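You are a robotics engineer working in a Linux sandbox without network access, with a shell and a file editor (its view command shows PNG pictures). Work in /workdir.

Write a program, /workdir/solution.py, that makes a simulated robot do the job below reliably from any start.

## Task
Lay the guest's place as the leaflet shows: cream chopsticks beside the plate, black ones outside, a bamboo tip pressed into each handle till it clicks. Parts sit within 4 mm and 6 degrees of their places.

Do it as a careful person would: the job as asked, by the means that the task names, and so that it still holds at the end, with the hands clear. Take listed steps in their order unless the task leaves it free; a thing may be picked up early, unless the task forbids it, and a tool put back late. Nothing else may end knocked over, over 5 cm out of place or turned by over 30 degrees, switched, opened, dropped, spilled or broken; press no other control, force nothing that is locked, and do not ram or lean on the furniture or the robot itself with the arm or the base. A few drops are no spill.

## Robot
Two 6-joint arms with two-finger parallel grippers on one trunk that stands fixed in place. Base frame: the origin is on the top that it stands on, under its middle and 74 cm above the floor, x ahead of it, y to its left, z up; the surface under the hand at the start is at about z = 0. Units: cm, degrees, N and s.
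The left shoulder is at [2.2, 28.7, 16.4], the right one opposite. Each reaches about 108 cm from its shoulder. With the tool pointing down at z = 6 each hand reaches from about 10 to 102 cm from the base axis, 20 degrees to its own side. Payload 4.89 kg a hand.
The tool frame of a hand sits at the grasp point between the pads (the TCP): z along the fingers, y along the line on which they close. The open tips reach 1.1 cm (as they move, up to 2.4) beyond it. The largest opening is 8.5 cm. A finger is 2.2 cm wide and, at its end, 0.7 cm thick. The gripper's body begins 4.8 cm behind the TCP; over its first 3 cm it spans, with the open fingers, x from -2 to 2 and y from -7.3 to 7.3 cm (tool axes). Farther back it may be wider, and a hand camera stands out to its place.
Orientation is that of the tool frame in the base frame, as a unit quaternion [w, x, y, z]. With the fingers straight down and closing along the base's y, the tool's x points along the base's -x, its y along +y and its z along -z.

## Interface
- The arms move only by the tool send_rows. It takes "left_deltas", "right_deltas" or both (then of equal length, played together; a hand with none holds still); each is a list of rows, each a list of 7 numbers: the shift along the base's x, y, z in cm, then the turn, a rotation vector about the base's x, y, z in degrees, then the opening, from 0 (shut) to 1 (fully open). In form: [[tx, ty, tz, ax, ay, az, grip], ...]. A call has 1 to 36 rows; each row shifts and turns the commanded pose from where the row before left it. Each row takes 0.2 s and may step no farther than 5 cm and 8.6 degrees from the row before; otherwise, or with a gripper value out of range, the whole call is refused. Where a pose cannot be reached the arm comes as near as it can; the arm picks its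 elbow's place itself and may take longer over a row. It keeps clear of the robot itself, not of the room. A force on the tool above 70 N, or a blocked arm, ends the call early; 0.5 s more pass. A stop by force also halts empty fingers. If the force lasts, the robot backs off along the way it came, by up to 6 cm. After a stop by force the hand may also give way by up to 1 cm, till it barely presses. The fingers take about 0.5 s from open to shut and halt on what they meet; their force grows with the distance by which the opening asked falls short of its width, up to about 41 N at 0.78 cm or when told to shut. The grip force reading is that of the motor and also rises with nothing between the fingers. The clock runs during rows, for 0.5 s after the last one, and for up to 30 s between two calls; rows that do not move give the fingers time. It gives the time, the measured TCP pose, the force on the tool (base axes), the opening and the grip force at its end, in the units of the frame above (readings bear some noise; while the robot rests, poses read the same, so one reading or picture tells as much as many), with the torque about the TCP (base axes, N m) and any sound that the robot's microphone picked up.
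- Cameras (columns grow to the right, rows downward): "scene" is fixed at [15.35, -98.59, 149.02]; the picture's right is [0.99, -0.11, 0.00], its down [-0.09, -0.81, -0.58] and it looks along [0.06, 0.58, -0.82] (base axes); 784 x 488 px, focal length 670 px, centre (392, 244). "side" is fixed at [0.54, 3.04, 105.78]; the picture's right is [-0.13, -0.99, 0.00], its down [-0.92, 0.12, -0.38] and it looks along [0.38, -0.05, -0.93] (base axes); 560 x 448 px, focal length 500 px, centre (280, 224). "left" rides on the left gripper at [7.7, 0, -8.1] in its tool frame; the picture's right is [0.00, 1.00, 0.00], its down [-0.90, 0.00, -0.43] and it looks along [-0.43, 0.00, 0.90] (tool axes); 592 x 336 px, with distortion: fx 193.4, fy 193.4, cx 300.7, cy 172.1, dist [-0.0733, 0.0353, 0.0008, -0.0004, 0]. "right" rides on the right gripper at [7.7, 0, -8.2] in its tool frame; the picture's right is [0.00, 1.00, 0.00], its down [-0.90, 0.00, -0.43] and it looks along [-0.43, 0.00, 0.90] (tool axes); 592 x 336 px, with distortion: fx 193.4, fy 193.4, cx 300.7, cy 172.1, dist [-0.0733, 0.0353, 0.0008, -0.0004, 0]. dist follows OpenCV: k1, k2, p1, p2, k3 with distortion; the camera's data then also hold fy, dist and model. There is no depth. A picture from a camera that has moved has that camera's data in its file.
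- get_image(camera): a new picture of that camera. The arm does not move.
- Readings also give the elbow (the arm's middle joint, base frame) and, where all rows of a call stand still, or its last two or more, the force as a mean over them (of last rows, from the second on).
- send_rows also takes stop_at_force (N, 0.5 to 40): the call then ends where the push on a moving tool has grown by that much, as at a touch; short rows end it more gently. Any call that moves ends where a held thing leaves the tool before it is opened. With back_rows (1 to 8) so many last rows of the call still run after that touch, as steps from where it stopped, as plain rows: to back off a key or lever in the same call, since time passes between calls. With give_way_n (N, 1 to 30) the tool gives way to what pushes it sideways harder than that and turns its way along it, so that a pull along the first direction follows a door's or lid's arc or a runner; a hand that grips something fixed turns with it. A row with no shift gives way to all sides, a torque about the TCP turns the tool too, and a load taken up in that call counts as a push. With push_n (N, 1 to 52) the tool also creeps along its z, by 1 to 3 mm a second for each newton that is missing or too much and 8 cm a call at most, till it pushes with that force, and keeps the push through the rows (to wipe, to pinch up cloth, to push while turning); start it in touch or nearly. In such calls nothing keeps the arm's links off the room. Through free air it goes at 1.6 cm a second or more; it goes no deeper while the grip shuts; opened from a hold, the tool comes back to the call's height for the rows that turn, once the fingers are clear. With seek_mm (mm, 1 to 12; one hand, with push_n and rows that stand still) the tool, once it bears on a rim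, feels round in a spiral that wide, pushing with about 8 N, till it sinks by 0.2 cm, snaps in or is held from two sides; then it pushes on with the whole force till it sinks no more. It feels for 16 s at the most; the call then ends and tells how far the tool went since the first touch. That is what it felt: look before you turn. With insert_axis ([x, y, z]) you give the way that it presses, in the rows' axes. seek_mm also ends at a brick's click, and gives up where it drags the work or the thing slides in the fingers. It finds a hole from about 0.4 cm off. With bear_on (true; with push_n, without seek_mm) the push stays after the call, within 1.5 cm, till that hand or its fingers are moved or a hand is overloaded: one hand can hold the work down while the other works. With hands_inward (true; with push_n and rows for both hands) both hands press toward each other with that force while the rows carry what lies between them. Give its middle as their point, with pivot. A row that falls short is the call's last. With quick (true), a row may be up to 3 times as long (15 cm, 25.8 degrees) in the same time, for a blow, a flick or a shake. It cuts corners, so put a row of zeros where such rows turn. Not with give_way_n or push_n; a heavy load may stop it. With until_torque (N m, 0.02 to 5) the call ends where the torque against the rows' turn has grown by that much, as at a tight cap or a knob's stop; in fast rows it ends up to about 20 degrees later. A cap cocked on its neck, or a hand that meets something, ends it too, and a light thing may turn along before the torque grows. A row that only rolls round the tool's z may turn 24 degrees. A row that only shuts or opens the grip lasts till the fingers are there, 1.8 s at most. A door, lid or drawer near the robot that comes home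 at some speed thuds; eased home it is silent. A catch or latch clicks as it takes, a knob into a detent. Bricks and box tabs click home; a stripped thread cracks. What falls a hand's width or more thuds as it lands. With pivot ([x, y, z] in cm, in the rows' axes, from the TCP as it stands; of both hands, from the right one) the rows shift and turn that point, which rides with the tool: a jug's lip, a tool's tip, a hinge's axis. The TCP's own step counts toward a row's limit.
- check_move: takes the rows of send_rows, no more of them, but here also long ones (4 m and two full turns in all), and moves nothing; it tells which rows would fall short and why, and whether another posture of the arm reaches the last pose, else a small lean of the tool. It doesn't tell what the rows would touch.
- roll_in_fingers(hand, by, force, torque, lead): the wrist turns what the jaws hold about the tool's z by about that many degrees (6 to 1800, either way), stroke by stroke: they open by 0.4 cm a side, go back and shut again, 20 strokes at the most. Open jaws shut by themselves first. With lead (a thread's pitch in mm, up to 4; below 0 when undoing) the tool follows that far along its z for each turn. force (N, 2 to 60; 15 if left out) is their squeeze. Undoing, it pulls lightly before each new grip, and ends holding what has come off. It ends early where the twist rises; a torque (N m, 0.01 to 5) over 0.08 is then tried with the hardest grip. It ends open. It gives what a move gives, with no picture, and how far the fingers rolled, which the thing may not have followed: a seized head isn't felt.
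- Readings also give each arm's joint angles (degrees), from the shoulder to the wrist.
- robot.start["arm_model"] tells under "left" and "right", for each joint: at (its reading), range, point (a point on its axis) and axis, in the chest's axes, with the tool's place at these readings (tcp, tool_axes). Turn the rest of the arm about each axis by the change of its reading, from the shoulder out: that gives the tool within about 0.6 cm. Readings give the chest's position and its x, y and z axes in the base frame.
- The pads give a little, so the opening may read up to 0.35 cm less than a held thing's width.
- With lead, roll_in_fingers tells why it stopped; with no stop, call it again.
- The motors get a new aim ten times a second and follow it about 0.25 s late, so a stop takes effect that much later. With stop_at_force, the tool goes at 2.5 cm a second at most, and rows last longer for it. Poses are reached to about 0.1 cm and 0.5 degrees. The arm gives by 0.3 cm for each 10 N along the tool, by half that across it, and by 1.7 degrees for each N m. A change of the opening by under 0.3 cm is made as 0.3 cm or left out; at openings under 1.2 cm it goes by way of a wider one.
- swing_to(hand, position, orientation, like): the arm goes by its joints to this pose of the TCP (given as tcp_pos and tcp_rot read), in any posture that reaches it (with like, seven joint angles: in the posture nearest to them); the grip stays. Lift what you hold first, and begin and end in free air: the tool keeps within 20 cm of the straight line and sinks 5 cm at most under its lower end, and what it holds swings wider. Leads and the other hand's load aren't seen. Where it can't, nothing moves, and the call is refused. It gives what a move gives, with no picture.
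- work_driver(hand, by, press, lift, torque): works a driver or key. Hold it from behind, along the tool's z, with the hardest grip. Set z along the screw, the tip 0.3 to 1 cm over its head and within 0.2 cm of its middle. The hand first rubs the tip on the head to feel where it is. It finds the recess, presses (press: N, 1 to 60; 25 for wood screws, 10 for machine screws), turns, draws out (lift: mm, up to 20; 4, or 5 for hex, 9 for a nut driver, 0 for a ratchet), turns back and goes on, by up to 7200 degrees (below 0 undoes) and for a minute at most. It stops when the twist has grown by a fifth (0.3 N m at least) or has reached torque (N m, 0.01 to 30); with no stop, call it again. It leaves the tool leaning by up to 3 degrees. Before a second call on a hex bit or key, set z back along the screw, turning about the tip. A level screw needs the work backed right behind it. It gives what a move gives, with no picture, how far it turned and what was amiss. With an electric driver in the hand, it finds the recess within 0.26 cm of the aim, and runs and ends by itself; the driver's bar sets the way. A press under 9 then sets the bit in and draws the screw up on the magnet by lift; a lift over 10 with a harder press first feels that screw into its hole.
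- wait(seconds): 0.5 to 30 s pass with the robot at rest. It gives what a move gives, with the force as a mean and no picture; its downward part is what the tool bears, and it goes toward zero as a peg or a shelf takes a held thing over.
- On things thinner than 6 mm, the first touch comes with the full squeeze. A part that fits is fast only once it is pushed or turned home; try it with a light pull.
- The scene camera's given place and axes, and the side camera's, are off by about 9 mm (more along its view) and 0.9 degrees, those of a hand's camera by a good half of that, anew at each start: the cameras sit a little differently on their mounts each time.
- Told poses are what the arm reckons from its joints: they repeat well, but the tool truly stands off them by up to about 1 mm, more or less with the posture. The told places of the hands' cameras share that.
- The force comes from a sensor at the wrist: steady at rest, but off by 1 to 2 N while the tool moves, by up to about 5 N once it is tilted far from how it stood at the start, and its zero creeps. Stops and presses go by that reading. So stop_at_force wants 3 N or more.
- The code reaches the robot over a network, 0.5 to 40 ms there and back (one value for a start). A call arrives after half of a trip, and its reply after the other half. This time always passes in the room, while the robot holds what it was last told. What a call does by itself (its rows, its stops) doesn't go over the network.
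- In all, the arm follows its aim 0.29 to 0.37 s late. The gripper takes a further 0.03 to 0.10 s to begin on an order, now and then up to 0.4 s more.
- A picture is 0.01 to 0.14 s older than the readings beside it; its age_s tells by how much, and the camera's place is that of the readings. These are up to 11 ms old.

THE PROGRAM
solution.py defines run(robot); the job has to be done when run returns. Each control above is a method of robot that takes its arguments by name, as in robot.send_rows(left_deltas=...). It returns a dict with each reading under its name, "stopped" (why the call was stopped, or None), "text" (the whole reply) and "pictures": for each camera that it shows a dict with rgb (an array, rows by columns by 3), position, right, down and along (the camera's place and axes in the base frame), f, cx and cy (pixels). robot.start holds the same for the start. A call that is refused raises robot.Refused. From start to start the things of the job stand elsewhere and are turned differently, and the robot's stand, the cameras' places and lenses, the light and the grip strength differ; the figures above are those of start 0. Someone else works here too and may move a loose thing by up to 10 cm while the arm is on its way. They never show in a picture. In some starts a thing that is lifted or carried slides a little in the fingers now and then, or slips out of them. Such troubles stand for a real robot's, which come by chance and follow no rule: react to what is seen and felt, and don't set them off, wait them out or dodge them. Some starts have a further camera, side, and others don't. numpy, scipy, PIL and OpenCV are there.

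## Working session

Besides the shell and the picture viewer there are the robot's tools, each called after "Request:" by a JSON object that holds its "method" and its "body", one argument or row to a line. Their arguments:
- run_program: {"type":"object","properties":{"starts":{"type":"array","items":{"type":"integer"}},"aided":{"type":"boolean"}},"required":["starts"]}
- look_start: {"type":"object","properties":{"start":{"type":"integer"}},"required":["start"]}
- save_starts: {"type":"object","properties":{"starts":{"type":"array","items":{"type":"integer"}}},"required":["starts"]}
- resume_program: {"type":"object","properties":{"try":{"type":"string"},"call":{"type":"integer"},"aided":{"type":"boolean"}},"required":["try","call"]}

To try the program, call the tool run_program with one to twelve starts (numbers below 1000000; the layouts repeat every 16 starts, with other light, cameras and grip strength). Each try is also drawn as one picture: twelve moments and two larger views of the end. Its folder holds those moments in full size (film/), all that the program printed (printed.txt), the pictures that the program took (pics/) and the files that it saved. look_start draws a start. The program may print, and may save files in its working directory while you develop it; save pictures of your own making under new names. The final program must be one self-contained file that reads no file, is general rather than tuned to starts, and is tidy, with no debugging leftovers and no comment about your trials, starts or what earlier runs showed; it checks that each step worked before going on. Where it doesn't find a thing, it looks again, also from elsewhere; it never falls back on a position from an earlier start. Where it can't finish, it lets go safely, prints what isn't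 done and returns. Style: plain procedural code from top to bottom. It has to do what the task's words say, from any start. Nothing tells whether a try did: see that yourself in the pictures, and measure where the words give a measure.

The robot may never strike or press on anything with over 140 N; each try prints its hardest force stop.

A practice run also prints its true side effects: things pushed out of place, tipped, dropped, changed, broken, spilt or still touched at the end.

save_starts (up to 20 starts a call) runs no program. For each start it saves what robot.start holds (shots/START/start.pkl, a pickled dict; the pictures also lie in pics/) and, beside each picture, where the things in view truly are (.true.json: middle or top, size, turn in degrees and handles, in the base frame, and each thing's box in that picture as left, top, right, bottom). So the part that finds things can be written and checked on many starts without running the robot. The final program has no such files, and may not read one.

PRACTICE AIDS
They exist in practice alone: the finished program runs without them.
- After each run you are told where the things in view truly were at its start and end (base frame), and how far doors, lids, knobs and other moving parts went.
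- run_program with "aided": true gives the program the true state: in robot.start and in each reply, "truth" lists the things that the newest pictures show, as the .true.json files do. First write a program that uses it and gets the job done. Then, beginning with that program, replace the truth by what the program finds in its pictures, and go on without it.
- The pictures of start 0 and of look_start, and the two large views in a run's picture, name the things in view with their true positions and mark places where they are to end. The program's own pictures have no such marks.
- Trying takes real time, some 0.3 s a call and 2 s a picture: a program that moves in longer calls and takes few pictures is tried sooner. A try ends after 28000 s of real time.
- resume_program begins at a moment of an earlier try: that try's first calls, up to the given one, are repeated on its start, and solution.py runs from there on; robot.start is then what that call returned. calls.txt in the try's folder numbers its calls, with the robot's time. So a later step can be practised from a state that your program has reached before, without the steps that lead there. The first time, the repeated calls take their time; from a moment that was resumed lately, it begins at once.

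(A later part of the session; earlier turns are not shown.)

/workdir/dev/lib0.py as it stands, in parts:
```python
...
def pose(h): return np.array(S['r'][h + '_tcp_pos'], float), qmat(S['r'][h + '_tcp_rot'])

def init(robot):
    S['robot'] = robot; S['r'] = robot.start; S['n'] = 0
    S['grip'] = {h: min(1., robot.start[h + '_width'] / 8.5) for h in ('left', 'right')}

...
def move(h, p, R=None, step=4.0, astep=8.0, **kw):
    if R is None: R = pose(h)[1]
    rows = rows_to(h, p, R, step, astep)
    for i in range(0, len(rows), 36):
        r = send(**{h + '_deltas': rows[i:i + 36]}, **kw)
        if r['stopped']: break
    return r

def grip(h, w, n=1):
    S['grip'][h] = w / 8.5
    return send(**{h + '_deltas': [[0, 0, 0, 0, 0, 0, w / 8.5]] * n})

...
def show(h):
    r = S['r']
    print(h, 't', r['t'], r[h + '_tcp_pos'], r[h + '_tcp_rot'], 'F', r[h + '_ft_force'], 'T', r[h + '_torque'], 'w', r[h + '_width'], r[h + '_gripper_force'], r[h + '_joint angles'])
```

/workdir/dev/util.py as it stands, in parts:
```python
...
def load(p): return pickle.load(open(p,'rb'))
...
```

```bash
cd /workdir; cut -c1-260 runs/006_start12/printed.txt | head -50
```

```text
{'stopped': None, 'text': "left hand would fall short: row 2, 3 (row 2: the arm would meet the robot's body; short by 7.9 cm and 0.0 degrees; no clear posture reaches the last pose from here)", 'left hand would fall short': "row 2, 3 (row 2: the arm would meet
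19.5 38.9 left 90 0 left hand would fall short: row 2, 3 (row 2: the arm would meet the robot's body; short by 7.9 cm and 0.0 degrees; no clear posture reaches the last pose from here)
19.5 38.9 left -90 0 left hand would fall short: row 2, 3 (row 2: the arm would meet the robot's body; short by 7.9 cm and 0.0 degrees; no clear posture reaches the last pose from here)
19.5 38.9 left -90 20 left hand would fall short: row 2, 3 (row 2: the arm would meet the robot's body; short by 2.2 cm and 0.0 degrees; no clear posture reaches the last pose from here)
19.5 38.9 left -90 -20 left hand would fall short: row 2, 3 (row 2: the arm would meet the robot's body; short by 12.2 cm and 0.0 degrees; no clear posture reaches the last pose from here)
19.5 38.9 left 90 20 left hand would fall short: row 2, 3 (row 2: the arm would meet the robot's body; short by 12.2 cm and 0.0 degrees; no clear posture reaches the last pose from here)
19.5 38.9 right 90 0 right hand would fall short: row 2, 3 (row 2: the arm would meet the other arm; short by 5.4 cm and 0.0 degrees; no clear posture reaches the last pose from here)
19.5 38.9 right 90 -15 right hand would fall short: row 2, 3 (row 2: the arm would meet the other arm; short by 7.2 cm and 0.0 degrees; no clear posture reaches the last pose from here)
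19.5 38.9 right 90 -30 right hand would fall short: row 2, 3 (row 2: the arm would meet the other arm; short by 7.8 cm and 0.0 degrees; no clear posture reaches the last pose from here; it does with the tool turned by [0.0, 26.0, 15.0] degrees about the base a
19.5 38.9 right -90 20 right hand would fall short: row 2, 3 (row 2: the arm would meet the other arm; short by 7.5 cm and 0.0 degrees; no clear posture reaches the last pose from here; it does with the tool turned by [0.0, 28.0, 10.0] degrees about the base a
19.8 43.7 left 90 0 left hand would fall short: row 2, 3 (row 2: the arm would meet the robot's body; short by 10.3 cm and 0.0 degrees; no clear posture reaches the last pose from here)
19.8 43.7 left -90 0 left hand would fall short: row 2, 3 (row 2: the arm would meet the robot's body; short by 10.3 cm and 0.0 degrees; no clear posture reaches the last pose from here)
19.8 43.7 left -90 20 left hand would fall short: row 2, 3 (row 2: the arm would meet the robot's body; short by 3.8 cm and 0.0 degrees; no clear posture reaches the last pose from here)
19.8 43.7 left -90 -20 left hand would fall short: row 2, 3 (row 2: the arm would meet the robot's body; short by 15.2 cm and 0.0 degrees; no clear posture reaches the last pose from here)
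19.8 43.7 left 90 20 left hand would fall short: row 2, 3 (row 2: the arm would meet the robot's body; short by 15.2 cm and 0.0 degrees; no clear posture reaches the last pose from here)
19.8 43.7 right 90 0 right hand would fall short: row 2, 3 (row 2: the arm would meet the other arm; short by 3.7 cm and 0.0 degrees; no clear posture reaches the last pose from here)
19.8 43.7 right 90 -15 right hand would fall short: row 2, 3 (row 2: the arm would meet the other arm; short by 3.7 cm and 0.0 degrees; no clear posture reaches the last pose from here)
19.8 43.7 right 90 -30 right hand would fall short: row 2, 3 (row 2: the arm would meet the other arm; short by 3.5 cm and 0.0 degrees; no clear posture reaches the last pose from here)
19.8 43.7 right -90 20 right hand would fall short: row 2, 3 (row 2: the arm would meet the other arm; short by 3.5 cm and 0.0 degrees; no clear posture reaches the last pose from here)
20.5 37.2 left 90 0 left hand would fall short: row 2, 3 (row 2: the arm would meet the robot's body; short by 6.3 cm and 0.0 degrees; no clear posture reaches the last pose from here; it does with the tool turned by [0.0, 30.0, 0.0] degrees about the base axe
20.5 37.2 left -90 0 left hand would fall short: row 2, 3 (row 2: the arm would meet the robot's body; short by 6.3 cm and 0.0 degrees; no clear posture reaches the last pose from here; it does with the tool turned by [0.0, 30.0, 0.0] degrees about the base ax
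20.5 37.2 left -90 20 left hand would fall short: row 2, 3 (row 2: the arm would meet the robot's body; short by 0.4 cm and 0.0 degrees; no clear posture reaches the last pose from here; it does with the tool turned by [0.0, 14.0, 5.0] degrees about the base a
20.5 37.2 left -90 -20 left hand would fall short: row 2, 3 (row 2: the arm would meet the robot's body; short by 10.5 cm and 0.0 degrees; no clear posture reaches the last pose from here; it does with the tool turned by [0.0, 28.0, -10.0] degrees about the ba
20.5 37.2 left 90 20 left hand would fall short: row 2, 3 (row 2: the arm would meet the robot's body; short by 10.4 cm and 0.0 degrees; no clear posture reaches the last pose from here; it does with the tool turned by [0.0, 28.0, -10.0] degrees about the base
20.5 37.2 right 90 0 right hand would fall short: row 2, 3 (row 2: the arm would meet the other arm; short by 5.0 cm and 0.0 degrees; no clear posture reaches the last pose from here; it does with the tool turned by [0.0, 15.0, 0.0] degrees about the base axes
20.5 37.2 right 90 -15 right hand would fall short: row 2, 3 (row 2: the arm would meet the other arm; short by 5.9 cm and 0.0 degrees; no clear posture reaches the last pose from here; it does with the tool turned by [-11.0, 10.0, 3.0] degrees about the base 
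20.5 37.2 right 90 -30 right hand would fall short: row 2, 3 (row 2: the arm would meet the other arm; short by 6.4 cm and 0.0 degrees; no clear posture reaches the last pose from here; it does with the tool turned by [-21.0, 18.0, 11.0] degrees about the base
20.5 37.2 right -90 20 right hand would fall short: row 2, 3 (row 2: the arm would meet the other arm; short by 6.1 cm and 0.0 degrees; no clear posture reaches the last pose from here; it does with the tool turned by [0.0, 28.0, 10.0] degrees about the base a
23.6 48.5 left 90 0 left hand would fall short: row 2, 3 (row 2: the arm would meet the robot's body; short by 7.6 cm and 0.0 degrees; no clear posture reaches the last pose from here; it does with the tool turned by [-11.0, 11.0, 0.0] degrees about the base a
23.6 48.5 left -90 0 left hand would fall short: row 2, 3 (row 2: the arm would meet the robot's body; short by 7.6 cm and 0.0 degrees; no clear posture reaches the last pose from here; it does with the tool turned by [0.0, 15.0, 0.0] degrees about the base ax
23.6 48.5 left -90 20 left hand would fall short: row 2, 3 (row 2: the arm would meet the robot's body; short by 1.2 cm and 0.0 degrees; another posture of the arm reaches the last pose)
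23.6 48.5 left -90 -20 left hand would fall short: row 2, 3 (row 2: the arm would meet the robot's body; short by 16.9 cm and 0.0 degrees; no clear posture reaches the last pose from here; it does with the tool turned by [0.0, 14.0, -5.0] degrees about the bas
23.6 48.5 left 90 20 left hand would fall short: row 2, 3 (row 2: the arm would meet the robot's body; short by 16.9 cm and 0.0 degrees; no clear posture reaches the last pose from here; it does with the tool turned by [-11.0, 10.0, -4.0] degrees about the bas
23.6 48.5 right 90 0 right hand would fall short: row 2, 3 (row 2: the arm would meet the robot's body; short by 3.6 cm and 0.0 degrees; no clear posture reaches the last pose from here; it does with the tool turned by [21.0, 21.0, 0.0] degrees about the base 
23.6 48.5 right 90 -15 right hand would fall short: row 3 (row 3: the arm would meet the other arm; short by 2.3 cm and 0.0 degrees; no clear posture reaches the last pose from here; it does with the tool turned by [11.0, 10.0, 3.0] degrees about the base axes
23.6 48.5 right 90 -30 right hand would fall short: row 3 (row 3: the arm would meet the other arm; short by 7.4 cm and 0.0 degrees; no clear posture reaches the last pose from here; it does with the tool turned by [-11.0, 9.0, 5.0] degrees about the base axes
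23.6 48.5 right -90 20 right hand would fall short: row 3 (row 3: the arm would meet the other arm; short by 4.5 cm and 0.0 degrees; no clear posture reaches the last pose from here; it does with the tool turned by [0.0, 14.0, 5.0] degrees about the base axes)
23.2 43.2 left 90 0 left hand would fall short: row 2, 3 (row 2: the arm would meet the robot's body; short by 6.4 cm and 0.0 degrees; no clear posture reaches the last pose from here; it does with the tool turned by [0.0, 15.0, 0.0] degrees about the base axe
23.2 43.2 left -90 0 left hand would fall short: row 2, 3 (row 2: the arm would meet the robot's body; short by 6.4 cm and 0.0 degrees; no clear posture reaches the last pose from here; it does with the tool turned by [0.0, 15.0, 0.0] degrees about the base ax
23.2 43.2 left -90 20 left hand would fall short: row 3 (row 3: the arm would meet the robot's body; short by 7.0 cm and 0.0 degrees; no clear posture reaches the last pose from here; it does with the tool turned by [0.0, 28.0, 10.0] degrees about the base axe
23.2 43.2 left -90 -20 left hand would fall short: row 2, 3 (row 2: the arm would meet the robot's body; short by 12.7 cm and 0.0 degrees; no clear posture reaches the last pose from here; it does with the tool turned by [0.0, 14.0, -5.0] degrees about the bas
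23.2 43.2 left 90 20 left hand would fall short: row 2, 3 (row 2: the arm would meet the robot's body; short by 12.7 cm and 0.0 degrees; no clear posture reaches the last pose from here; it does with the tool turned by [-21.0, 20.0, -7.0] degrees about the bas
23.2 43.2 right 90 0 right hand would fall short: row 3 (row 3: the arm would meet the robot's body; short by 0.5 cm and 0.0 degrees; no clear posture reaches the last pose from here; it does with the tool turned by [11.0, 11.0, 0.0] degrees about the base axe
23.2 43.2 right 90 -15 right hand would fall short: row 3 (row 3: the arm would meet the other arm; short by 3.1 cm and 0.0 degrees; no clear posture reaches the last pose from here; it does with the tool turned by [-11.0, 10.0, 3.0] degrees about the base axe
23.2 43.2 right 90 -30 right hand would fall short: row 3 (row 3: the arm would meet the other arm; short by 0.7 cm and 0.0 degrees; no clear posture reaches the last pose from here; it does with the tool turned by [-11.0, 9.0, 5.0] degrees about the base axes
23.2 43.2 right -90 20 right hand would fall short: row 3 (row 3: the arm would meet the other arm; short by 3.3 cm and 0.0 degrees; no clear posture reaches the last pose from here; it does with the tool turned by [0.0, 14.0, 5.0] degrees about the base axes)
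24 40.5 left 90 0 left hand would fall short: row 2, 3 (row 2: the arm would meet the robot's body; short by 4.3 cm and 0.0 degrees; no clear posture reaches the last pose from here; it does with the tool turned by [-11.0, 11.0, 0.0] degrees about the base axe
24 40.5 left -90 0 left hand would fall short: row 2, 3 (row 2: the arm would meet the robot's body; short by 4.4 cm and 0.0 degrees; no clear posture reaches the last pose from here; it does with the tool turned by [0.0, 15.0, 0.0] degrees about the base axes
24 40.5 left -90 20 left hand would fall short: row 3 (row 3: the arm would meet the robot's body; short by 5.6 cm and 0.0 degrees; another posture of the arm reaches the last pose)
24 40.5 left -90 -20 left hand would fall short: row 2, 3 (row 2: the arm would meet the robot's body; short by 10.1 cm and 0.0 degrees; no clear posture reaches the last pose from here; it does with the tool turned by [0.0, 14.0, -5.0] degrees about the base 
```

```bash
cd /workdir/dev; cat > kin.py <<'EOF'
import numpy as np
from scipy.spatial.transform import Rotation as Rot
DOWN = np.array([[-1., 0, 0], [0, 1, 0], [0, 0, -1]])
def rz(a): c,s=np.cos(np.radians(a)),np.sin(np.radians(a)); return np.array([[c,-s,0],[s,c,0],[0,0,1]])
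def ry(a): c,s=np.cos(np.radians(a)),np.sin(np.radians(a)); return np.array([[c,0,s],[0,1,0],[-s,0,c]])
def rx(a): c,s=np.cos(np.radians(a)),np.sin(np.radians(a)); return np.array([[1,0,0],[0,c,-s],[0,s,c]])
def ori(yaw,tilt=0,lean=0): return rz(yaw)@ry(tilt)@rx(lean)@DOWN
def ik(h,p,R,flip=1):
    """mirror the left arm onto the right one; returns joints & capsules"""
    M=np.diag([1,-1,1]) if h=='left' else np.eye(3)
    p=M@np.array(p,float); X,Z=M@R[:,0],M@R[:,2]; Y=M@R[:,1]
    b=np.array([6,-42,16.4]); w3=p-24.2*Z; d=w3-b; r=np.hypot(d[0],d[1])
    if r<13.4: return None
    q1=np.arctan2(d[1],d[0])-np.arcsin(13.4/r)
    e=np.array([np.cos(q1),np.sin(q1),0]); n=np.array([-e[1],e[0],0]); k=np.array([0,0,1.])
    a=np.cross(Z,n); a=flip*a/np.linalg.norm(a)
    w2=w3-10*a; w1=w2-12.7*n
    u,v=(w1-b)@e,(w1-b)[2]; L=np.hypot(u,v)
    c=(L*L-42.5**2-39.2**2)/(2*42.5*39.2)
    if abs(c)>1: return None
    q3=np.arccos(c); q2=np.arctan2(u,v)-np.arctan2(39.2*np.sin(q3),42.5+39.2*np.cos(q3))
    sh=b+13.8*n; el=sh+42.5*(np.sin(q2)*e+np.cos(q2)*k); ef=el-13.1*n
    pitch=np.degrees(np.arctan2(a@e,a[2]))
    q4=(np.degrees(q2+q3)+90-pitch+66)%360-66
    q5=flip*np.degrees(np.arccos(np.clip(Z@n,-1,1)))
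    q6=np.degrees(np.arctan2(np.cross(-a,X)@Z,-a@X))
    cam=p+7.7*X-8.1*Z
    caps={'base':(b-16.4*k,b+2*k,6.3),'sh':(b+3.8*n,b+15.8*n,6),'ua':(sh,el,5),'el':(ef+2*n,ef+14*n,5.5),'fa':(ef,w1,3.8),
      'w1':(w1-2*n,w1+12*n,4),'w2':(w2-a,w3+a,4),'w3':(w3-2*Z,w3+8*Z,4),'gr':(w3+8*Z,p-8.5*Z,4),
      'fi':(p-6*Z-4*Y,p-6*Z+4*Y,2.5),'tip':(p-5*Z,p+1*Z,1.6),'cam':(cam-1.5*Z-1*Y,cam-1.5*Z+1*Y,2.5)}
    caps={k_:(M@a_,M@b_,r_) for k_,(a_,b_,r_) in caps.items()}
    return np.array([np.degrees(q1),np.degrees(q2),np.degrees(q3),q4,q5,q6]),caps
T=np.linspace(0,1,15)[:,None]
def dist(c1,c2):
    P=c1[0]+T*(c1[1]-c1[0]); d=c2[1]-c2[0]; t=np.clip((P-c2[0])@d/(d@d),0,1)
    return np.linalg.norm(P-c2[0]-t[:,None]*d,axis=1).min()-c1[2]-c2[2]
def selfgap(c):
    return min((dist(c[a],c[b]),a,b) for a in ('w1','w2','w3','gr','fi','tip','cam') for b in ('base','sh','ua','fa') if (a,b) not in (('w1','fa'),('w2','fa')))
def gap(c,d): return min((dist(c[a],d[b]),a,b) for a in c for b in d)
if __name__=='__main__':
    np.set_printoptions(precision=1,suppress=True)
    print(ik('left',[54.28,14.41,26.26],ori(0))[0],[15.8, 7.6, 94.3, 101.9, 90.0, 15.9])
    print(ik('right',[37.99,-32.78,7.73],ori(90,-45))[0],[-37.9, -6.8, 143.6, 104.6, 56.1, -137.9])
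    print(ik('left',[26.95, 42.94, 6.41],ori(180,-10))[0],[-34.5, -30.4, 153.4, 114.8, 95.5, 145.9])
    import re
    for l in open('../runs/006_start12/printed.txt').readlines()[1:]:
        x,y,h,yaw,tilt=l.split()[:5]
        if h=='left' and float(x)>23:
            r=ik(h,[float(x),float(y),3.5],ori(float(yaw),float(tilt)))
            print(x,y,yaw,tilt,re.findall(r'row \d: .*? cm',l), r and (r[0][2].round(),selfgap(r[1])))
EOF
python3 kin.py | cut -c1-170
```

```text
[ 15.8   7.6  94.3 101.9  90.   15.8] [15.8, 7.6, 94.3, 101.9, 90.0, 15.9]
[ -37.9   -7.2  143.8  105.1   56.1 -137.7] [-37.9, -6.8, 143.6, 104.6, 56.1, -137.9]
[-34.3 -30.3 153.4 114.8  95.6 146.1] [-34.5, -30.4, 153.4, 114.8, 95.5, 145.9]
23.6 48.5 90 0 ["row 2: the arm would meet the robot's body; short by 7.6 cm"] (np.float64(164.0), (np.float64(-1.9163626476385147), 'cam', 'sh'))
23.6 48.5 -90 0 ["row 2: the arm would meet the robot's body; short by 7.6 cm"] (np.float64(164.0), (np.float64(-0.48218143490338417), 'w1', 'base'))
23.6 48.5 -90 20 ["row 2: the arm would meet the robot's body; short by 1.2 cm"] (np.float64(170.0), (np.float64(-4.574290598825234), 'w1', 'base'))
23.6 48.5 -90 -20 ["row 2: the arm would meet the robot's body; short by 16.9 cm"] (np.float64(158.0), (np.float64(4.1961642792284755), 'w1', 'base'))
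23.6 48.5 90 20 ["row 2: the arm would meet the robot's body; short by 16.9 cm"] (np.float64(158.0), (np.float64(-1.8100789039653176), 'cam', 'sh'))
23.2 43.2 90 0 ["row 2: the arm would meet the robot's body; short by 6.4 cm"] (np.float64(165.0), (np.float64(-3.2009368184082003), 'cam', 'sh'))
23.2 43.2 -90 0 ["row 2: the arm would meet the robot's body; short by 6.4 cm"] (np.float64(165.0), (np.float64(-0.9564297958596937), 'w1', 'base'))
23.2 43.2 -90 20 ["row 3: the arm would meet the robot's body; short by 7.0 cm"] (np.float64(168.0), (np.float64(-3.2316125554351665), 'w1', 'base'))
23.2 43.2 -90 -20 ["row 2: the arm would meet the robot's body; short by 12.7 cm"] (np.float64(161.0), (np.float64(0.35006875621904143), 'gr', 'sh'))
23.2 43.2 90 20 ["row 2: the arm would meet the robot's body; short by 12.7 cm"] (np.float64(161.0), (np.float64(-5.739078733603867), 'cam', 'sh'))
24 40.5 90 0 ["row 2: the arm would meet the robot's body; short by 4.3 cm"] (np.float64(164.0), (np.float64(-1.1007113051548592), 'cam', 'sh'))
24 40.5 -90 0 ["row 2: the arm would meet the robot's body; short by 4.4 cm"] (np.float64(164.0), (np.float64(-0.7585794782670954), 'w1', 'base'))
24 40.5 -90 20 ["row 3: the arm would meet the robot's body; short by 5.6 cm"] (np.float64(166.0), (np.float64(-1.327748786556982), 'w1', 'base'))
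24 40.5 -90 -20 ["row 2: the arm would meet the robot's body; short by 10.1 cm"] (np.float64(161.0), (np.float64(0.02979807523671596), 'gr', 'sh'))
24 40.5 90 20 ["row 2: the arm would meet the robot's body; short by 10.1 cm"] (np.float64(161.0), (np.float64(-5.260472814077653), 'cam', 'sh'))
26.2 46.3 90 0 ["row 3: the arm would meet the robot's body; short by 3.7 cm"] (np.float64(163.0), (np.float64(0.6199091668613201), 'w1', 'base'))
26.2 46.3 -90 0 ["row 3: the arm would meet the robot's body; short by 3.2 cm"] (np.float64(163.0), (np.float64(0.6199091668613201), 'w1', 'base'))
26.2 46.3 -90 20 ["row 3: the arm would meet the robot's body; short by 6.4 cm"] (np.float64(167.0), (np.float64(-1.9026313892820097), 'w1', 'base'))
26.2 46.3 -90 -20 ["row 2: the arm would meet the robot's body; short by 13.4 cm"] (np.float64(157.0), (np.float64(4.687644392279746), 'w1', 'base'))
26.2 46.3 90 20 ["row 2: the arm would meet the robot's body; short by 13.4 cm"] (np.float64(157.0), (np.float64(-0.1722755057027694), 'cam', 'sh'))
25.4 44.8 90 0 ["row 2: the arm would meet the robot's body; short by 2.8 cm"] (np.float64(164.0), (np.float64(-0.047433290924788984), 'w1', 'base'))
25.4 44.8 -90 0 ["row 2: the arm would meet the robot's body; short by 2.8 cm"] (np.float64(164.0), (np.float64(-0.047433290924788984), 'w1', 'base'))
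25.4 44.8 -90 20 ["row 3: the arm would meet the robot's body; short by 6.5 cm"] (np.float64(167.0), (np.float64(-2.158630226016485), 'w1', 'base'))
25.4 44.8 -90 -20 ["row 2: the arm would meet the robot's body; short by 12.7 cm"] (np.float64(159.0), (np.float64(3.544156129365999), 'w1', 'base'))
25.4 44.8 90 20 ["row 2: the arm would meet the robot's body; short by 12.7 cm"] (np.float64(159.0), (np.float64(-1.938194271093706), 'cam', 'sh'))
28.5 39.3 90 0 ["row 3: the arm would meet the robot's body; short by 1.7 cm"] (np.float64(161.0), (np.float64(2.1522128967903535), 'w1', 'base'))
28.5 39.3 -90 0 ["row 3: the arm would meet the robot's body; short by 1.7 cm"] (np.float64(161.0), (np.float64(2.1522128967903535), 'w1', 'base'))
28.5 39.3 -90 20 ["row 3: the arm would meet the robot's body; short by 0.9 cm"] (np.float64(160.0), (np.float64(3.11056005142449), 'w1', 'base'))
28.5 39.3 -90 -20 ["row 2: the arm would meet the robot's body; short by 5.9 cm"] (np.float64(159.0), (np.float64(3.7116409241606307), 'w1', 'base'))
28.5 39.3 90 20 ["row 2: the arm would meet the robot's body; short by 5.9 cm"] (np.float64(159.0), (np.float64(1.7887970052091475), 'cam', 'sh'))
```

```bash
cd /workdir/dev; cat > t1.py <<'EOF'
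from kin import *
import re
np.set_printoptions(precision=1,suppress=True)
for l in open('../runs/006_start12/printed.txt').readlines()[1:]:
    x,y,h,yaw,tilt=l.split()[:5]
    m=re.findall(r"row (\d): the arm would meet the robot's body; short by (.*?) cm",l)
    if not m: continue
    W=[np.array([30,30,15.]),np.array([float(x),float(y),12]),np.array([float(x),float(y),3.5])]
    k=int(m[0][0])-1; d=W[k]-W[k-1]; p=W[k]-d/np.linalg.norm(d)*float(m[0][1])
    q,c=ik(h,p,ori(float(yaw),float(tilt)))
    if yaw=='90' and h=='left': continue
    print(h,yaw,tilt,p,q[:5],'w1base %.1f'%dist(c['w1'],c['base']),'fa %.1f'%dist(c['fa'],c['base']),'w1',c['w1'][0],'el',c['ua'][1])
EOF
python3 t1.py | cut -c1-170
python3 -c "
from util import *
ims=[]
for s,c in ((12,'scene'),(9,'scene'),(5,'side'),(8,'side')):
    im=cv2.imread(f'../shots/{s}/pics/000_{c}.png'); ims.append(cv2.resize(im,(int(im.shape[1]*448/im.shape[0]),448)))
a=np.hstack(ims[:2]); b=np.hstack(ims[2:]); b=np.pad(b,((0,0),(0,a.shape[1]-b.shape[1]),(0,0)))
cv2.imwrite('../view/a.png',np.vstack([a,b]))"
```

```text
left -90 0 [25.4 33.9 13.7] [-17.  -50.1 148.6  98.5  90. ] w1base 10.1 fa 10.1 w1 [11.5 45.  37.9] el [-21.1  19.3  43.7]
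left -90 20 [21.1 37.5 12.5] [ -2.4 -53.2 153.2 100.9 110. ] w1base 7.0 fa 7.2 w1 [10.5 43.5 35.1] el [-27.4  26.8  41.9]
left -90 -20 [28.6 31.2 14.6] [-29.7 -44.8 145.8  90.7  72.7] w1base 12.1 fa 11.9 w1 [12.8 47.4 39.1] el [-13.2  15.2  46.5]
left -90 0 [25.9 35.6 13.8] [-22.  -50.5 148.5  98.   90. ] w1base 10.2 fa 10.1 w1 [11.1 45.5 38. ] el [-19.3  16.9  43.4]
left -90 20 [22.  40.7 12.7] [-15.  -57.5 154.5 102.4 109.3] w1base 6.1 fa 6.3 w1 [ 8.6 44.  34.5] el [-25.1  19.4  39.2]
left -90 -20 [28.7 31.7 14.6] [-30.8 -44.6 145.6  90.4  72.9] w1base 12.2 fa 12.0 w1 [12.8 47.6 39.2] el [-12.5  14.9  46.7]
left -90 0 [25.4 33.5 13.5] [-15.6 -49.5 148.7  99.2  90. ] w1base 10.1 fa 10.0 w1 [11.8 45.  37.7] el [-21.4  20.   44. ]
left -90 20 [20.8 37.  12.1] [ -0.3 -52.6 153.5 101.  110. ] w1base 6.8 fa 7.0 w1 [10.7 43.3 34.8] el [-27.7  28.   42.2]
left -90 -20 [28.6 31.  14.6] [-29.3 -44.7 145.8  91.   72.6] w1base 12.1 fa 11.9 w1 [12.8 47.3 39.1] el [-13.3  15.3  46.6]
left -90 0 [26.1 41.4 13.2] [-40.2 -53.1 149.8  96.7  90. ] w1base 9.3 fa 9.3 w1 [ 8.9 46.2 37.4] el [-11.1   9.5  41.9]
left -90 20 [24.  47.4 12.2] [-38.2 -58.3 157.1 111.5 105.6] w1base 4.3 fa 4.5 w1 [ 7.2 44.6 32.7] el [-13.9   8.8  38.8]
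left -90 -20 [29.1 32.7 14.6] [-33.  -43.8 145.3  90.3  73.3] w1base 12.4 fa 12.1 w1 [12.8 48.  39.2] el [-11.2  14.4  47.1]
right 90 0 [24.8 45.1 12.5] [69.2 66.9 17.7 84.6 90. ] w1base 69.9 fa 31.7 w1 [35.  30.6 36.7] el [ 7.  -0.6 33.1]
left -90 0 [26.1 37.6 13.3] [-28.4 -51.5 149.4  97.9  90. ] w1base 9.6 fa 9.6 w1 [10.3 45.8 37.5] el [-16.7  14.   42.9]
left -90 20 [23.2 43.2 10.5] [-23.7 -56.2 158.4 110.5 108.2] w1base 3.4 fa 3.6 w1 [ 8.2 44.4 31.8] el [-20.8  15.2  40. ]
left -90 -20 [28.9 32.1 14.5] [-31.7 -44.2 145.6  90.6  73.1] w1base 12.2 fa 12.0 w1 [12.8 47.7 39.1] el [-11.9  14.7  46.9]
right 90 0 [23.2 43.2  4. ] [ 69.7  62.   40.  102.   90. ] w1base 66.2 fa 31.5 w1 [33.5 28.7 28.2] el [ 6.1 -2.  36.3]
left -90 0 [26.1 36.8 13.1] [-25.6 -50.6 149.6  99.   90. ] w1base 9.5 fa 9.5 w1 [10.7 45.7 37.3] el [-17.6  15.4  43.4]
left -90 20 [24.  40.5  9.1] [-12.3 -46.6 158.4 116.2 109.5] w1base 3.5 fa 3.7 w1 [11.1 44.5 31.1] el [-21.2  21.9  45.6]
left -90 -20 [28.9 32.  14.4] [-31.4 -44.2 145.7  90.8  73. ] w1base 12.1 fa 11.9 w1 [12.8 47.7 39. ] el [-12.1  14.8  46.9]
left -90 0 [26.2 46.3  6.7] [-52.5 -45.7 158.5 112.8  90. ] w1base 3.4 fa 3.7 w1 [ 8.5 47.3 30.9] el [-1.6  9.5 46.1]
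left -90 20 [26.2 46.3  9.9] [-29.5 -45.5 158.5 123.2 107.3] w1base 3.5 fa 3.7 w1 [10.4 46.  30.9] el [-13.6  15.1  46.2]
left -90 -20 [29.2 33.5 14.4] [-34.6 -43.4 145.4  90.3  73.7] w1base 12.4 fa 12.1 w1 [12.8 48.3 39.1] el [-10.2  14.1  47.3]
right 90 0 [26.4 45.6 12.1] [68.4 71.4  9.3 80.7 90. ] w1base 70.7 fa 31.8 w1 [36.3 30.9 36.3] el [ 8.   0.5 30. ]
left -90 0 [26.2 42.2 12.5] [-42.  -52.4 150.6  98.2  90. ] w1base 8.7 fa 8.8 w1 [ 8.9 46.4 36.7] el [-9.8  9.2 42.4]
left -90 20 [25.4 44.8 10. ] [-25.9 -47.9 158.4 119.5 107.9] w1base 3.5 fa 3.7 w1 [10.1 45.4 31.2] el [-16.3  15.8  44.9]
left -90 -20 [29.1 32.9 14.4] [-33.4 -43.7 145.5  90.5  73.4] w1base 12.3 fa 12.1 w1 [12.8 48.1 39.1] el [-10.9  14.3  47.1]
left -90 0 [28.5 39.3  5.2] [-29.4 -34.7 158.7 124.   90. ] w1base 3.5 fa 3.7 w1 [12.6 47.2 29.4] el [-8.3 18.1 51.3]
left -90 20 [28.5 39.3  4.4] [ -6.4 -20.  159.  141.3 109.9] w1base 3.6 fa 3.8 w1 [16.9 44.5 26.7] el [-6.9 26.7 56.3]
left -90 -20 [29.4 33.7 13.8] [-35.  -42.5 146.   91.7  73.7] w1base 12.0 fa 11.8 w1 [12.9 48.5 38.6] el [-9.6 14.2 47.7]
```

View /workdir/view/a.png

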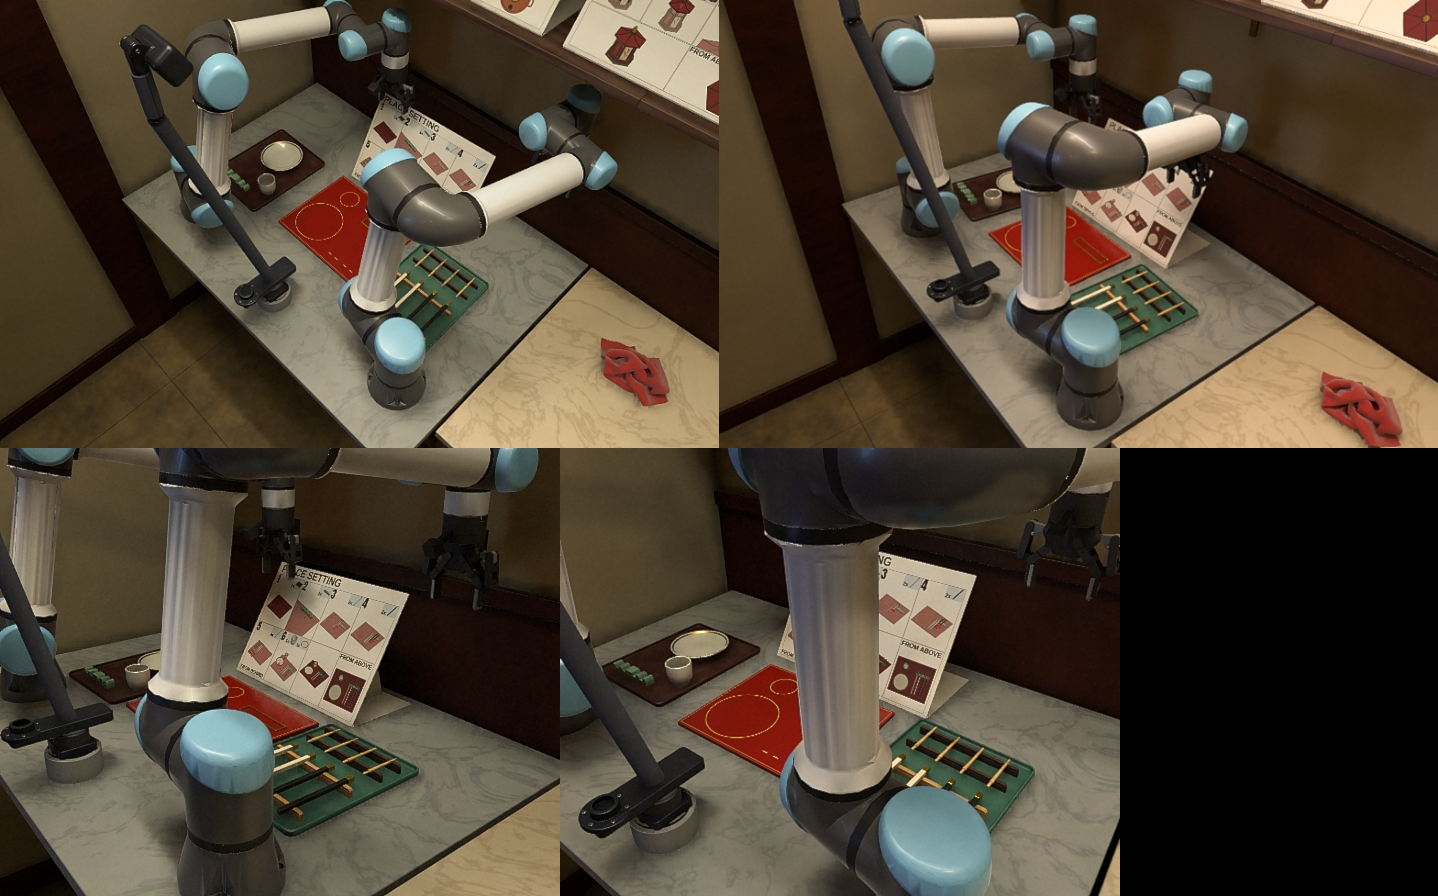

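```bash
cd /workdir/dev; cat > t2.py <<'EOF'
from kin import *
import json,itertools
np.set_printoptions(precision=1,suppress=True)
pole=(np.array([2,0,10.]),np.array([-14,0,70.]),2)
def things(s): return {t['name']:t for t in json.load(open(f'../shots/{s}/pics/000_scene.true.json'))['things']}
def score(h,p,R,flip,cup):
    r=ik(h,p,R,flip)
    if r is None: return -99,'reach'
    q,c=r
    if q[3]>268 or q[3]<-62 or abs(q[4])<15 or q[2]<15 or abs(q[5])>172: return -50,'lim'
    g=[(selfgap(c)[0]-2.5,selfgap(c)[1:]),((158.4-q[2])*.7,'q3'),(min(dist(c[k],pole) for k in ('ua','el'))-2.5,'pole')]
    g.append((2*min(dist(c[k],cup) for k in ('gr','fi','tip','cam')),'cup'))
    if h=='right':
        b=(np.array([6,42,0.]),np.array([6,42,18.4]),6.3)
        g.append((min(dist(c[k],b) for k in c)-2.5,'lbase'))
    return min(g,key=lambda t:t[0])
for s in (12,13,5,9,15,0):
    T=things(s); c=np.array(T['chopstick rest']['centre']); y0=T['chopstick rest']['yaw']; cp=np.array(T['handleless cup']['centre'])
    cup=(cp-[0,0,2],cp+[0,0,.6],2.9)
    print(s,c)
    for h,flip,leans in (('left',1,(0,)),('left',1,(10,)),('left',1,(20,)),('left',-1,(0,)),('right',1,(0,)),('right',1,(10,))):
        out=[]
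        for yaw,tilt,lean,off in itertools.product((y0,y0+180),range(-50,51,10),leans,(-3.2,0,3.2)):
            R=ry(lean)@ori(yaw,tilt); p=c+rz(y0)@[off,0,0]-2.4*R[:,2]
            sc=min(score(h,p+[0,0,dz],R,flip,cup) for dz in (0,6)) if True else 0
            out.append((round(float(sc[0]),1),str(sc[1]),yaw,tilt,off))
        print('  ',h,flip,leans,sorted(out,reverse=True)[:2])
EOF
sed -i 's/sc=min(score(h,p+\[0,0,dz\],R,flip,cup) for dz in (0,6)) if True else 0/sc=min((score(h,p+[0,0,dz],R,flip,cup) for dz in (0,6)),key=lambda t:t[0])/' t2.py; python3 t2.py
```

```text
12 [19.8 43.7  1.4]
   left 1 (0,) [(-1.3, "('cam', 'sh')", 89.0, 50, -3.2), (-3.8, 'cup', 89.0, -50, 3.2)]
   left 1 (10,) [(1.3, "('tip', 'sh')", -91.0, -40, -3.2), (1.2, "('tip', 'sh')", -91.0, -50, -3.2)]
   left 1 (20,) [(2.6, "('tip', 'sh')", -91.0, -40, -3.2), (2.3, "('fi', 'sh')", -91.0, -30, -3.2)]
   left -1 (0,) [(-0.5, "('fi', 'base')", -91.0, 50, 0), (-0.7, "('fi', 'sh')", 89.0, -30, 3.2)]
   right 1 (0,) [(-0.1, 'lbase', 89.0, -30, 3.2), (-0.1, 'lbase', -91.0, 30, 3.2)]
   right 1 (10,) [(0.6, 'lbase', 89.0, -10, -3.2), (0.6, 'lbase', 89.0, -20, 3.2)]
13 [19.5 38.9  1.4]
   left 1 (0,) [(-0.0, "('cam', 'fa')", -89.0, 50, 0), (-0.8, 'cup', 91.0, -50, 0)]
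   left 1 (10,) [(1.1, 'q3', -89.0, 40, 0), (0.2, 'cup', 91.0, -30, 3.2)]
   left 1 (20,) [(2.2, "('fi', 'sh')", -89.0, 30, 0), (1.9, 'cup', 91.0, -20, 3.2)]
   left -1 (0,) [(1.6, 'cup', 91.0, -30, 3.2), (1.6, 'cup', -89.0, 30, 3.2)]
   right 1 (0,) [(2.0, 'lbase', 91.0, -20, 3.2), (1.6, 'lbase', -89.0, 40, 0)]
   right 1 (10,) [(2.9, 'cup', 91.0, -20, 3.2), (2.9, 'cup', -89.0, 20, 3.2)]
5 [20.5 37.2  1.4]
   left 1 (0,) [(1.0, 'q3', 93.0, -30, 3.2), (1.0, 'q3', -87.0, 30, 3.2)]
   left 1 (10,) [(1.7, 'q3', 93.0, -20, 3.2), (1.7, 'q3', -87.0, 20, 3.2)]
   left 1 (20,) [(3.3, 'cup', -87.0, 30, 0), (2.7, "('fi', 'sh')", -87.0, 20, 0)]
   left -1 (0,) [(3.2, 'cup', -87.0, 40, 0), (2.2, "('fi', 'base')", -87.0, 50, -3.2)]
   right 1 (0,) [(4.2, 'cup', 93.0, -20, 3.2), (3.2, 'lbase', 93.0, -10, 3.2)]
   right 1 (10,) [(4.3, 'lbase', 93.0, -10, 3.2), (4.3, 'lbase', -87.0, 10, 3.2)]
9 [23.6 48.5  1.4]
   left 1 (0,) [(5.8, "('w3', 'fa')", 84.0, 50, -3.2), (4.1, "('cam', 'sh')", 84.0, 40, -3.2)]
   left 1 (10,) [(5.9, "('w3', 'fa')", 84.0, 50, -3.2), (5.9, "('w3', 'fa')", 84.0, 40, -3.2)]
   left 1 (20,) [(5.9, "('w3', 'fa')", 84.0, 50, 0), (5.9, "('w3', 'fa')", 84.0, 50, -3.2)]
   left -1 (0,) [(2.9, "('w3', 'fa')", -96.0, -10, -3.2), (2.7, "('w3', 'fa')", -96.0, -20, -3.2)]
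   right 1 (0,) [(1.8, 'lbase', -96.0, 40, 0), (1.7, 'lbase', 84.0, -20, 3.2)]
   right 1 (10,) [(3.2, 'pole', -96.0, 30, 0), (3.1, 'lbase', 84.0, -20, 3.2)]
15 [23.2 43.2  1.4]
   left 1 (0,) [(1.6, "('fi', 'sh')", -96.0, -30, -3.2), (1.5, "('cam', 'sh')", 84.0, 50, -3.2)]
   left 1 (10,) [(3.8, "('tip', 'sh')", -96.0, -40, -3.2), (3.6, "('fi', 'sh')", -96.0, -30, -3.2)]
   left 1 (20,) [(5.5, "('fi', 'sh')", -96.0, -30, -3.2), (5.2, "('fi', 'sh')", -96.0, -20, -3.2)]
   left -1 (0,) [(1.9, "('fi', 'base')", -96.0, 40, 0), (1.7, "('fi', 'base')", -96.0, 50, -3.2)]
   right 1 (0,) [(2.0, 'lbase', 84.0, -20, 3.2), (2.0, 'lbase', -96.0, 20, 3.2)]
   right 1 (10,) [(3.2, 'lbase', 84.0, -10, 3.2), (3.2, 'lbase', -96.0, 30, -3.2)]
0 [26.2 43.2  1.4]
   left 1 (0,) [(4.0, "('fi', 'sh')", -93.0, -40, -3.2), (3.8, "('tip', 'sh')", -93.0, -50, -3.2)]
   left 1 (10,) [(5.6, "('tip', 'sh')", -93.0, -40, -3.2), (5.4, "('fi', 'sh')", -93.0, -30, -3.2)]
   left 1 (20,) [(5.9, "('w3', 'fa')", 87.0, 30, -3.2), (5.9, "('w3', 'fa')", -93.0, -20, -3.2)]
   left -1 (0,) [(4.1, 'cup', 87.0, -20, 3.2), (4.1, 'cup', -93.0, 20, 3.2)]
   right 1 (0,) [(4.6, 'pole', -93.0, 30, 0), (4.3, 'pole', -93.0, 40, -3.2)]
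   right 1 (10,) [(5.4, "('w3', 'fa')", -93.0, 40, -3.2), (5.3, 'pole', -93.0, 20, 0)]
```

```bash
cd /workdir; cat > dev/e5.py <<'EOF'
import re
def path(h, wps):
    p0, R0 = pose(h); rows=[]
    for p,R in wps:
        rows.append(list(np.array(p)-p0)+list(Rot.from_matrix(R@R0.T).as_rotvec(degrees=True))+[0.42]); p0,R0=np.array(p),R
    return rows
def test(robot,h,c,R,off):
    p=np.array([c[0],c[1]+off,1.5])-2.4*R[:,2]
    r=robot.check_move(**{h+'_deltas':path(h,[([34,25,12],R),(p+[8,-2,7],R),(p+[0,0,3.5],R),(p,R)])})
    t=r['text']
    if 'every row' in t: return 'ok'
    m=re.search(r'\(row (\d): (.*?); short by (.*?) cm',t)
    return m.group(1)+('B' if 'body' in m.group(2) else 'A' if 'other' in m.group(2) else m.group(2))+m.group(3)
def run(robot):
    init(robot)
    grip('left',3.6); grip('right',3.6)
    move('left', [40, 30, 30], DOWN)
    move('right', [38, -30, 30], DOWN)
    C=[(19.5,38.9),(19.8,43.7),(20.5,37.2),(23.6,48.5),(23.2,43.2)]
    for lean in (0,10):
      for yaw,tilt,off in [(-90,30,0),(-90,40,0),(-90,30,-3.2),(-90,40,-3.2),(-90,-30,3.2),(-90,-40,3.2),(-90,-50,3.2),(90,40,3.2),(90,50,3.2)]:
        print('left',yaw,tilt,lean,off,[test(robot,'left',c,ry(lean)@rz(yaw)@ry(tilt)@DOWN,off) for c in C])
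    for yaw,tilt in [(0,30),(0,40),(0,50),(-20,40)]:
        print('hook',yaw,tilt,[test(robot,'left',(c[0]-2,c[1]),rz(yaw)@ry(tilt)@DOWN,0) for c in C])
    move('left', [40, 10, 55], DOWN); show('left')
    for lean in (0,10):
      for yaw,tilt,off in [(90,0,0),(90,0,-3.2),(90,-20,0),(90,-20,-3.2),(90,-30,0),(-90,20,0),(-90,30,-3.2),(-90,40,0)]:
        print('right',yaw,tilt,lean,off,[test(robot,'right',c,ry(lean)@rz(yaw)@ry(tilt)@DOWN,off) for c in C])
EOF
cat dev/lib0.py dev/e5.py > solution.py
```

```text
(no output)
```

Request:
{"method": "run_program", "body": {
  "starts": [12],
  "aided": true
}}

```text
start 12: the program ran to its end; ended at 10 s after 195 calls; force stops 0; side effects: none; picture: runs/007_start12/film.png
truly, at the start (base frame, cm): lacquer place board middle [32.2, 3.3, 0.7], turned -90.0 degrees; chopstick rest middle [19.8, 43.7, 1.4], turned -91.0 degrees; bone plate middle [36.8, 40.2, 1.7], turned -91.0 degrees; handleless cup middle [24.4, 32.6, 3.1], turned -91.0 degrees; cream chopstick handle middle [24.5, -22.0, 2.2], turned -88.0 degrees; cream chopstick handle middle [24.7, -27.0, 2.2], turned -88.0 degrees; black chopstick handle middle [24.9, -32.0, 2.2], turned -88.0 degrees; black chopstick handle middle [25.0, -37.0, 2.2], turned -88.0 degrees; bamboo tip middle [39.6, -21.6, 2.0], turned -88.0 degrees; bamboo tip middle [39.8, -26.6, 2.0], turned -88.0 degrees; bamboo tip middle [39.9, -31.5, 2.0], turned -88.0 degrees; bamboo tip middle [40.1, -36.6, 2.0], turned -88.0 degrees; place setting leaflet middle [59.0, -2.0, 13.3], turned -87.0 degrees
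truly, at the end (base frame, cm): lacquer place board middle [32.2, 3.3, 0.7], turned -90.0 degrees; chopstick rest middle [19.8, 43.7, 1.4], turned -91.0 degrees; bone plate middle [36.8, 40.2, 1.7], turned -91.0 degrees; handleless cup middle [24.4, 32.6, 3.1], turned -91.0 degrees; cream chopstick handle middle [24.5, -22.0, 2.2], turned -88.0 degrees; cream chopstick handle middle [24.7, -27.0, 2.2], turned -88.0 degrees; black chopstick handle middle [24.9, -32.0, 2.2], turned -88.0 degrees; black chopstick handle middle [25.0, -37.0, 2.2], turned -88.0 degrees; bamboo tip middle [39.6, -21.6, 2.0], turned -88.0 degrees; bamboo tip middle [39.8, -26.6, 2.0], turned -88.0 degrees; bamboo tip middle [39.9, -31.5, 2.0], turned -88.0 degrees; bamboo tip middle [40.1, -36.6, 2.0], turned -88.0 degrees; chopstick tray middle [30.7, -29.4, 1.1], turned -88.0 degrees; place setting leaflet middle [59.0, -2.0, 13.3], turned -87.0 degrees; hot pot leaflet middle [62.9, -12.0, 89.3], turned -90.0 degrees
left -90 30 0 0 ['3B1.4', '3B5.0', '4B2.8', '3B5.0', '3B2.7']
left -90 40 0 0 ['4B2.2', '3B4.1', 'ok', '3B5.2', '3B1.7']
left -90 30 0 -3.2 ['4B1.6', '3B2.7', 'ok', '3B3.6', '3B0.4']
left -90 40 0 -3.2 ['ok', '3B0.7', 'ok', '3B3.1', '4B1.5']
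left -90 -30 0 3.2 ['2B5.8', '3B4.6', '2B2.9', 'ok', '3B0.8']
left -90 -40 0 3.2 ['2B8.0', '3joint 6 at its end (1 is at the shoulder)1.9', '2B5.4', 'ok', 'ok']
left -90 -50 0 3.2 ['2B9.7', '3joint 6 at its end (1 is at the shoulder)2.5', '2B7.0', 'ok', 'ok']
left 90 40 0 3.2 ['2B8.1', '3B4.3', '2B5.4', 'ok', '3B1.0']
left 90 50 0 3.2 ['2B9.7', '3B1.0', '2B7.0', 'ok', 'ok']
left -90 30 10 0 ['4B1.0', '3B1.5', 'ok', '3B1.4', '4B1.9']
left -90 40 10 0 ['ok', '3B0.7', 'ok', '3B1.8', '4B0.7']
left -90 30 10 -3.2 ['ok', '4B2.5', 'ok', '4B3.4', 'ok']
left -90 40 10 -3.2 ['ok', 'ok', 'ok', '4B3.1', 'ok']
left -90 -30 10 3.2 ['3B7.0', '4B3.3', '3B6.6', 'ok', 'ok']
left -90 -40 10 3.2 ['3B7.7', 'ok', '3B7.6', 'ok', 'ok']
left -90 -50 10 3.2 ['3B8.1', 'ok', '3B8.0', 'ok', 'ok']
left 90 40 10 3.2 ['3B7.7', '3B0.8', '3B7.4', 'ok', 'ok']
left 90 50 10 3.2 ['3B8.1', 'ok', '3B8.0', 'ok', 'ok']
hook 0 30 ['ok', 'ok', 'ok', 'ok', 'ok']
hook 0 40 ['ok', 'ok', 'ok', 'ok', 'ok']
hook 0 50 ['ok', 'ok', 'ok', 'ok', 'ok']
hook -20 40 ['ok', '4B3.5', 'ok', 'ok', 'ok']
left t 9.5 [39.96, 10.0, 54.96] [0.001, 0.0, 1.0, 0.001] F [-0.4, 0.0, -0.3] T [-0.01, -0.02, -0.02] w 3.6 0.0 [26.7, 1.5, 0.0, 57.3, 58.9, 90.1, 26.7]
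right 90 0 0 0 ['3A1.3', '3B1.8', 'ok', '2joint 3 at its end (1 is at the shoulder)1.6', 'ok']
right 90 0 0 -3.2 ['ok', '3A1.1', 'ok', '3B1.0', 'ok']
right 90 -20 0 0 ['ok', '3A1.1', 'ok', 'ok', 'ok']
right 90 -20 0 -3.2 ['ok', '3A0.4', 'ok', 'ok', 'ok']
right 90 -30 0 0 ['ok', '3A0.8', 'ok', 'ok', 'ok']
right -90 20 0 0 ['ok', '3A1.1', 'ok', 'ok', 'ok']
right -90 30 0 -3.2 ['ok', 'ok', 'ok', 'ok', 'ok']
right -90 40 0 0 ['ok', '4B3.0', 'ok', 'ok', 'ok']
right 90 0 10 0 ['ok', '4B0.7', 'ok', '2joint 3 at its end (1 is at the shoulder)3.4', 'ok']
right 90 0 10 -3.2 ['ok', '4B0.6', 'ok', 'ok', 'ok']
right 90 -20 10 0 ['ok', '4B1.2', 'ok', 'ok', 'ok']
right 90 -20 10 -3.2 ['ok', 'ok', 'ok', 'ok', 'ok']
right 90 -30 10 0 ['ok', '4B1.3', 'ok', 'ok', 'ok']
right -90 20 10 0 ['ok', '4B1.2', 'ok', 'ok', 'ok']
right -90 30 10 -3.2 ['ok', 'ok', 'ok', 'ok', 'ok']
right -90 40 10 0 ['ok', '4B1.3', 'ok', 'ok', 'ok']
```

```bash
cd /workdir; cut -c1-160 runs/007_start12/printed.txt | head -12
```

```text
left -90 30 0 0 ['3B1.4', '3B5.0', '4B2.8', '3B5.0', '3B2.7']
left -90 40 0 0 ['4B2.2', '3B4.1', 'ok', '3B5.2', '3B1.7']
left -90 30 0 -3.2 ['4B1.6', '3B2.7', 'ok', '3B3.6', '3B0.4']
left -90 40 0 -3.2 ['ok', '3B0.7', 'ok', '3B3.1', '4B1.5']
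left -90 -30 0 3.2 ['2B5.8', '3B4.6', '2B2.9', 'ok', '3B0.8']
left -90 -40 0 3.2 ['2B8.0', '3joint 6 at its end (1 is at the shoulder)1.9', '2B5.4', 'ok', 'ok']
left -90 -50 0 3.2 ['2B9.7', '3joint 6 at its end (1 is at the shoulder)2.5', '2B7.0', 'ok', 'ok']
left 90 40 0 3.2 ['2B8.1', '3B4.3', '2B5.4', 'ok', '3B1.0']
left 90 50 0 3.2 ['2B9.7', '3B1.0', '2B7.0', 'ok', 'ok']
left -90 30 10 0 ['4B1.0', '3B1.5', 'ok', '3B1.4', '4B1.9']
left -90 40 10 0 ['ok', '3B0.7', 'ok', '3B1.8', '4B0.7']
left -90 30 10 -3.2 ['ok', '4B2.5', 'ok', '4B3.4', 'ok']
```

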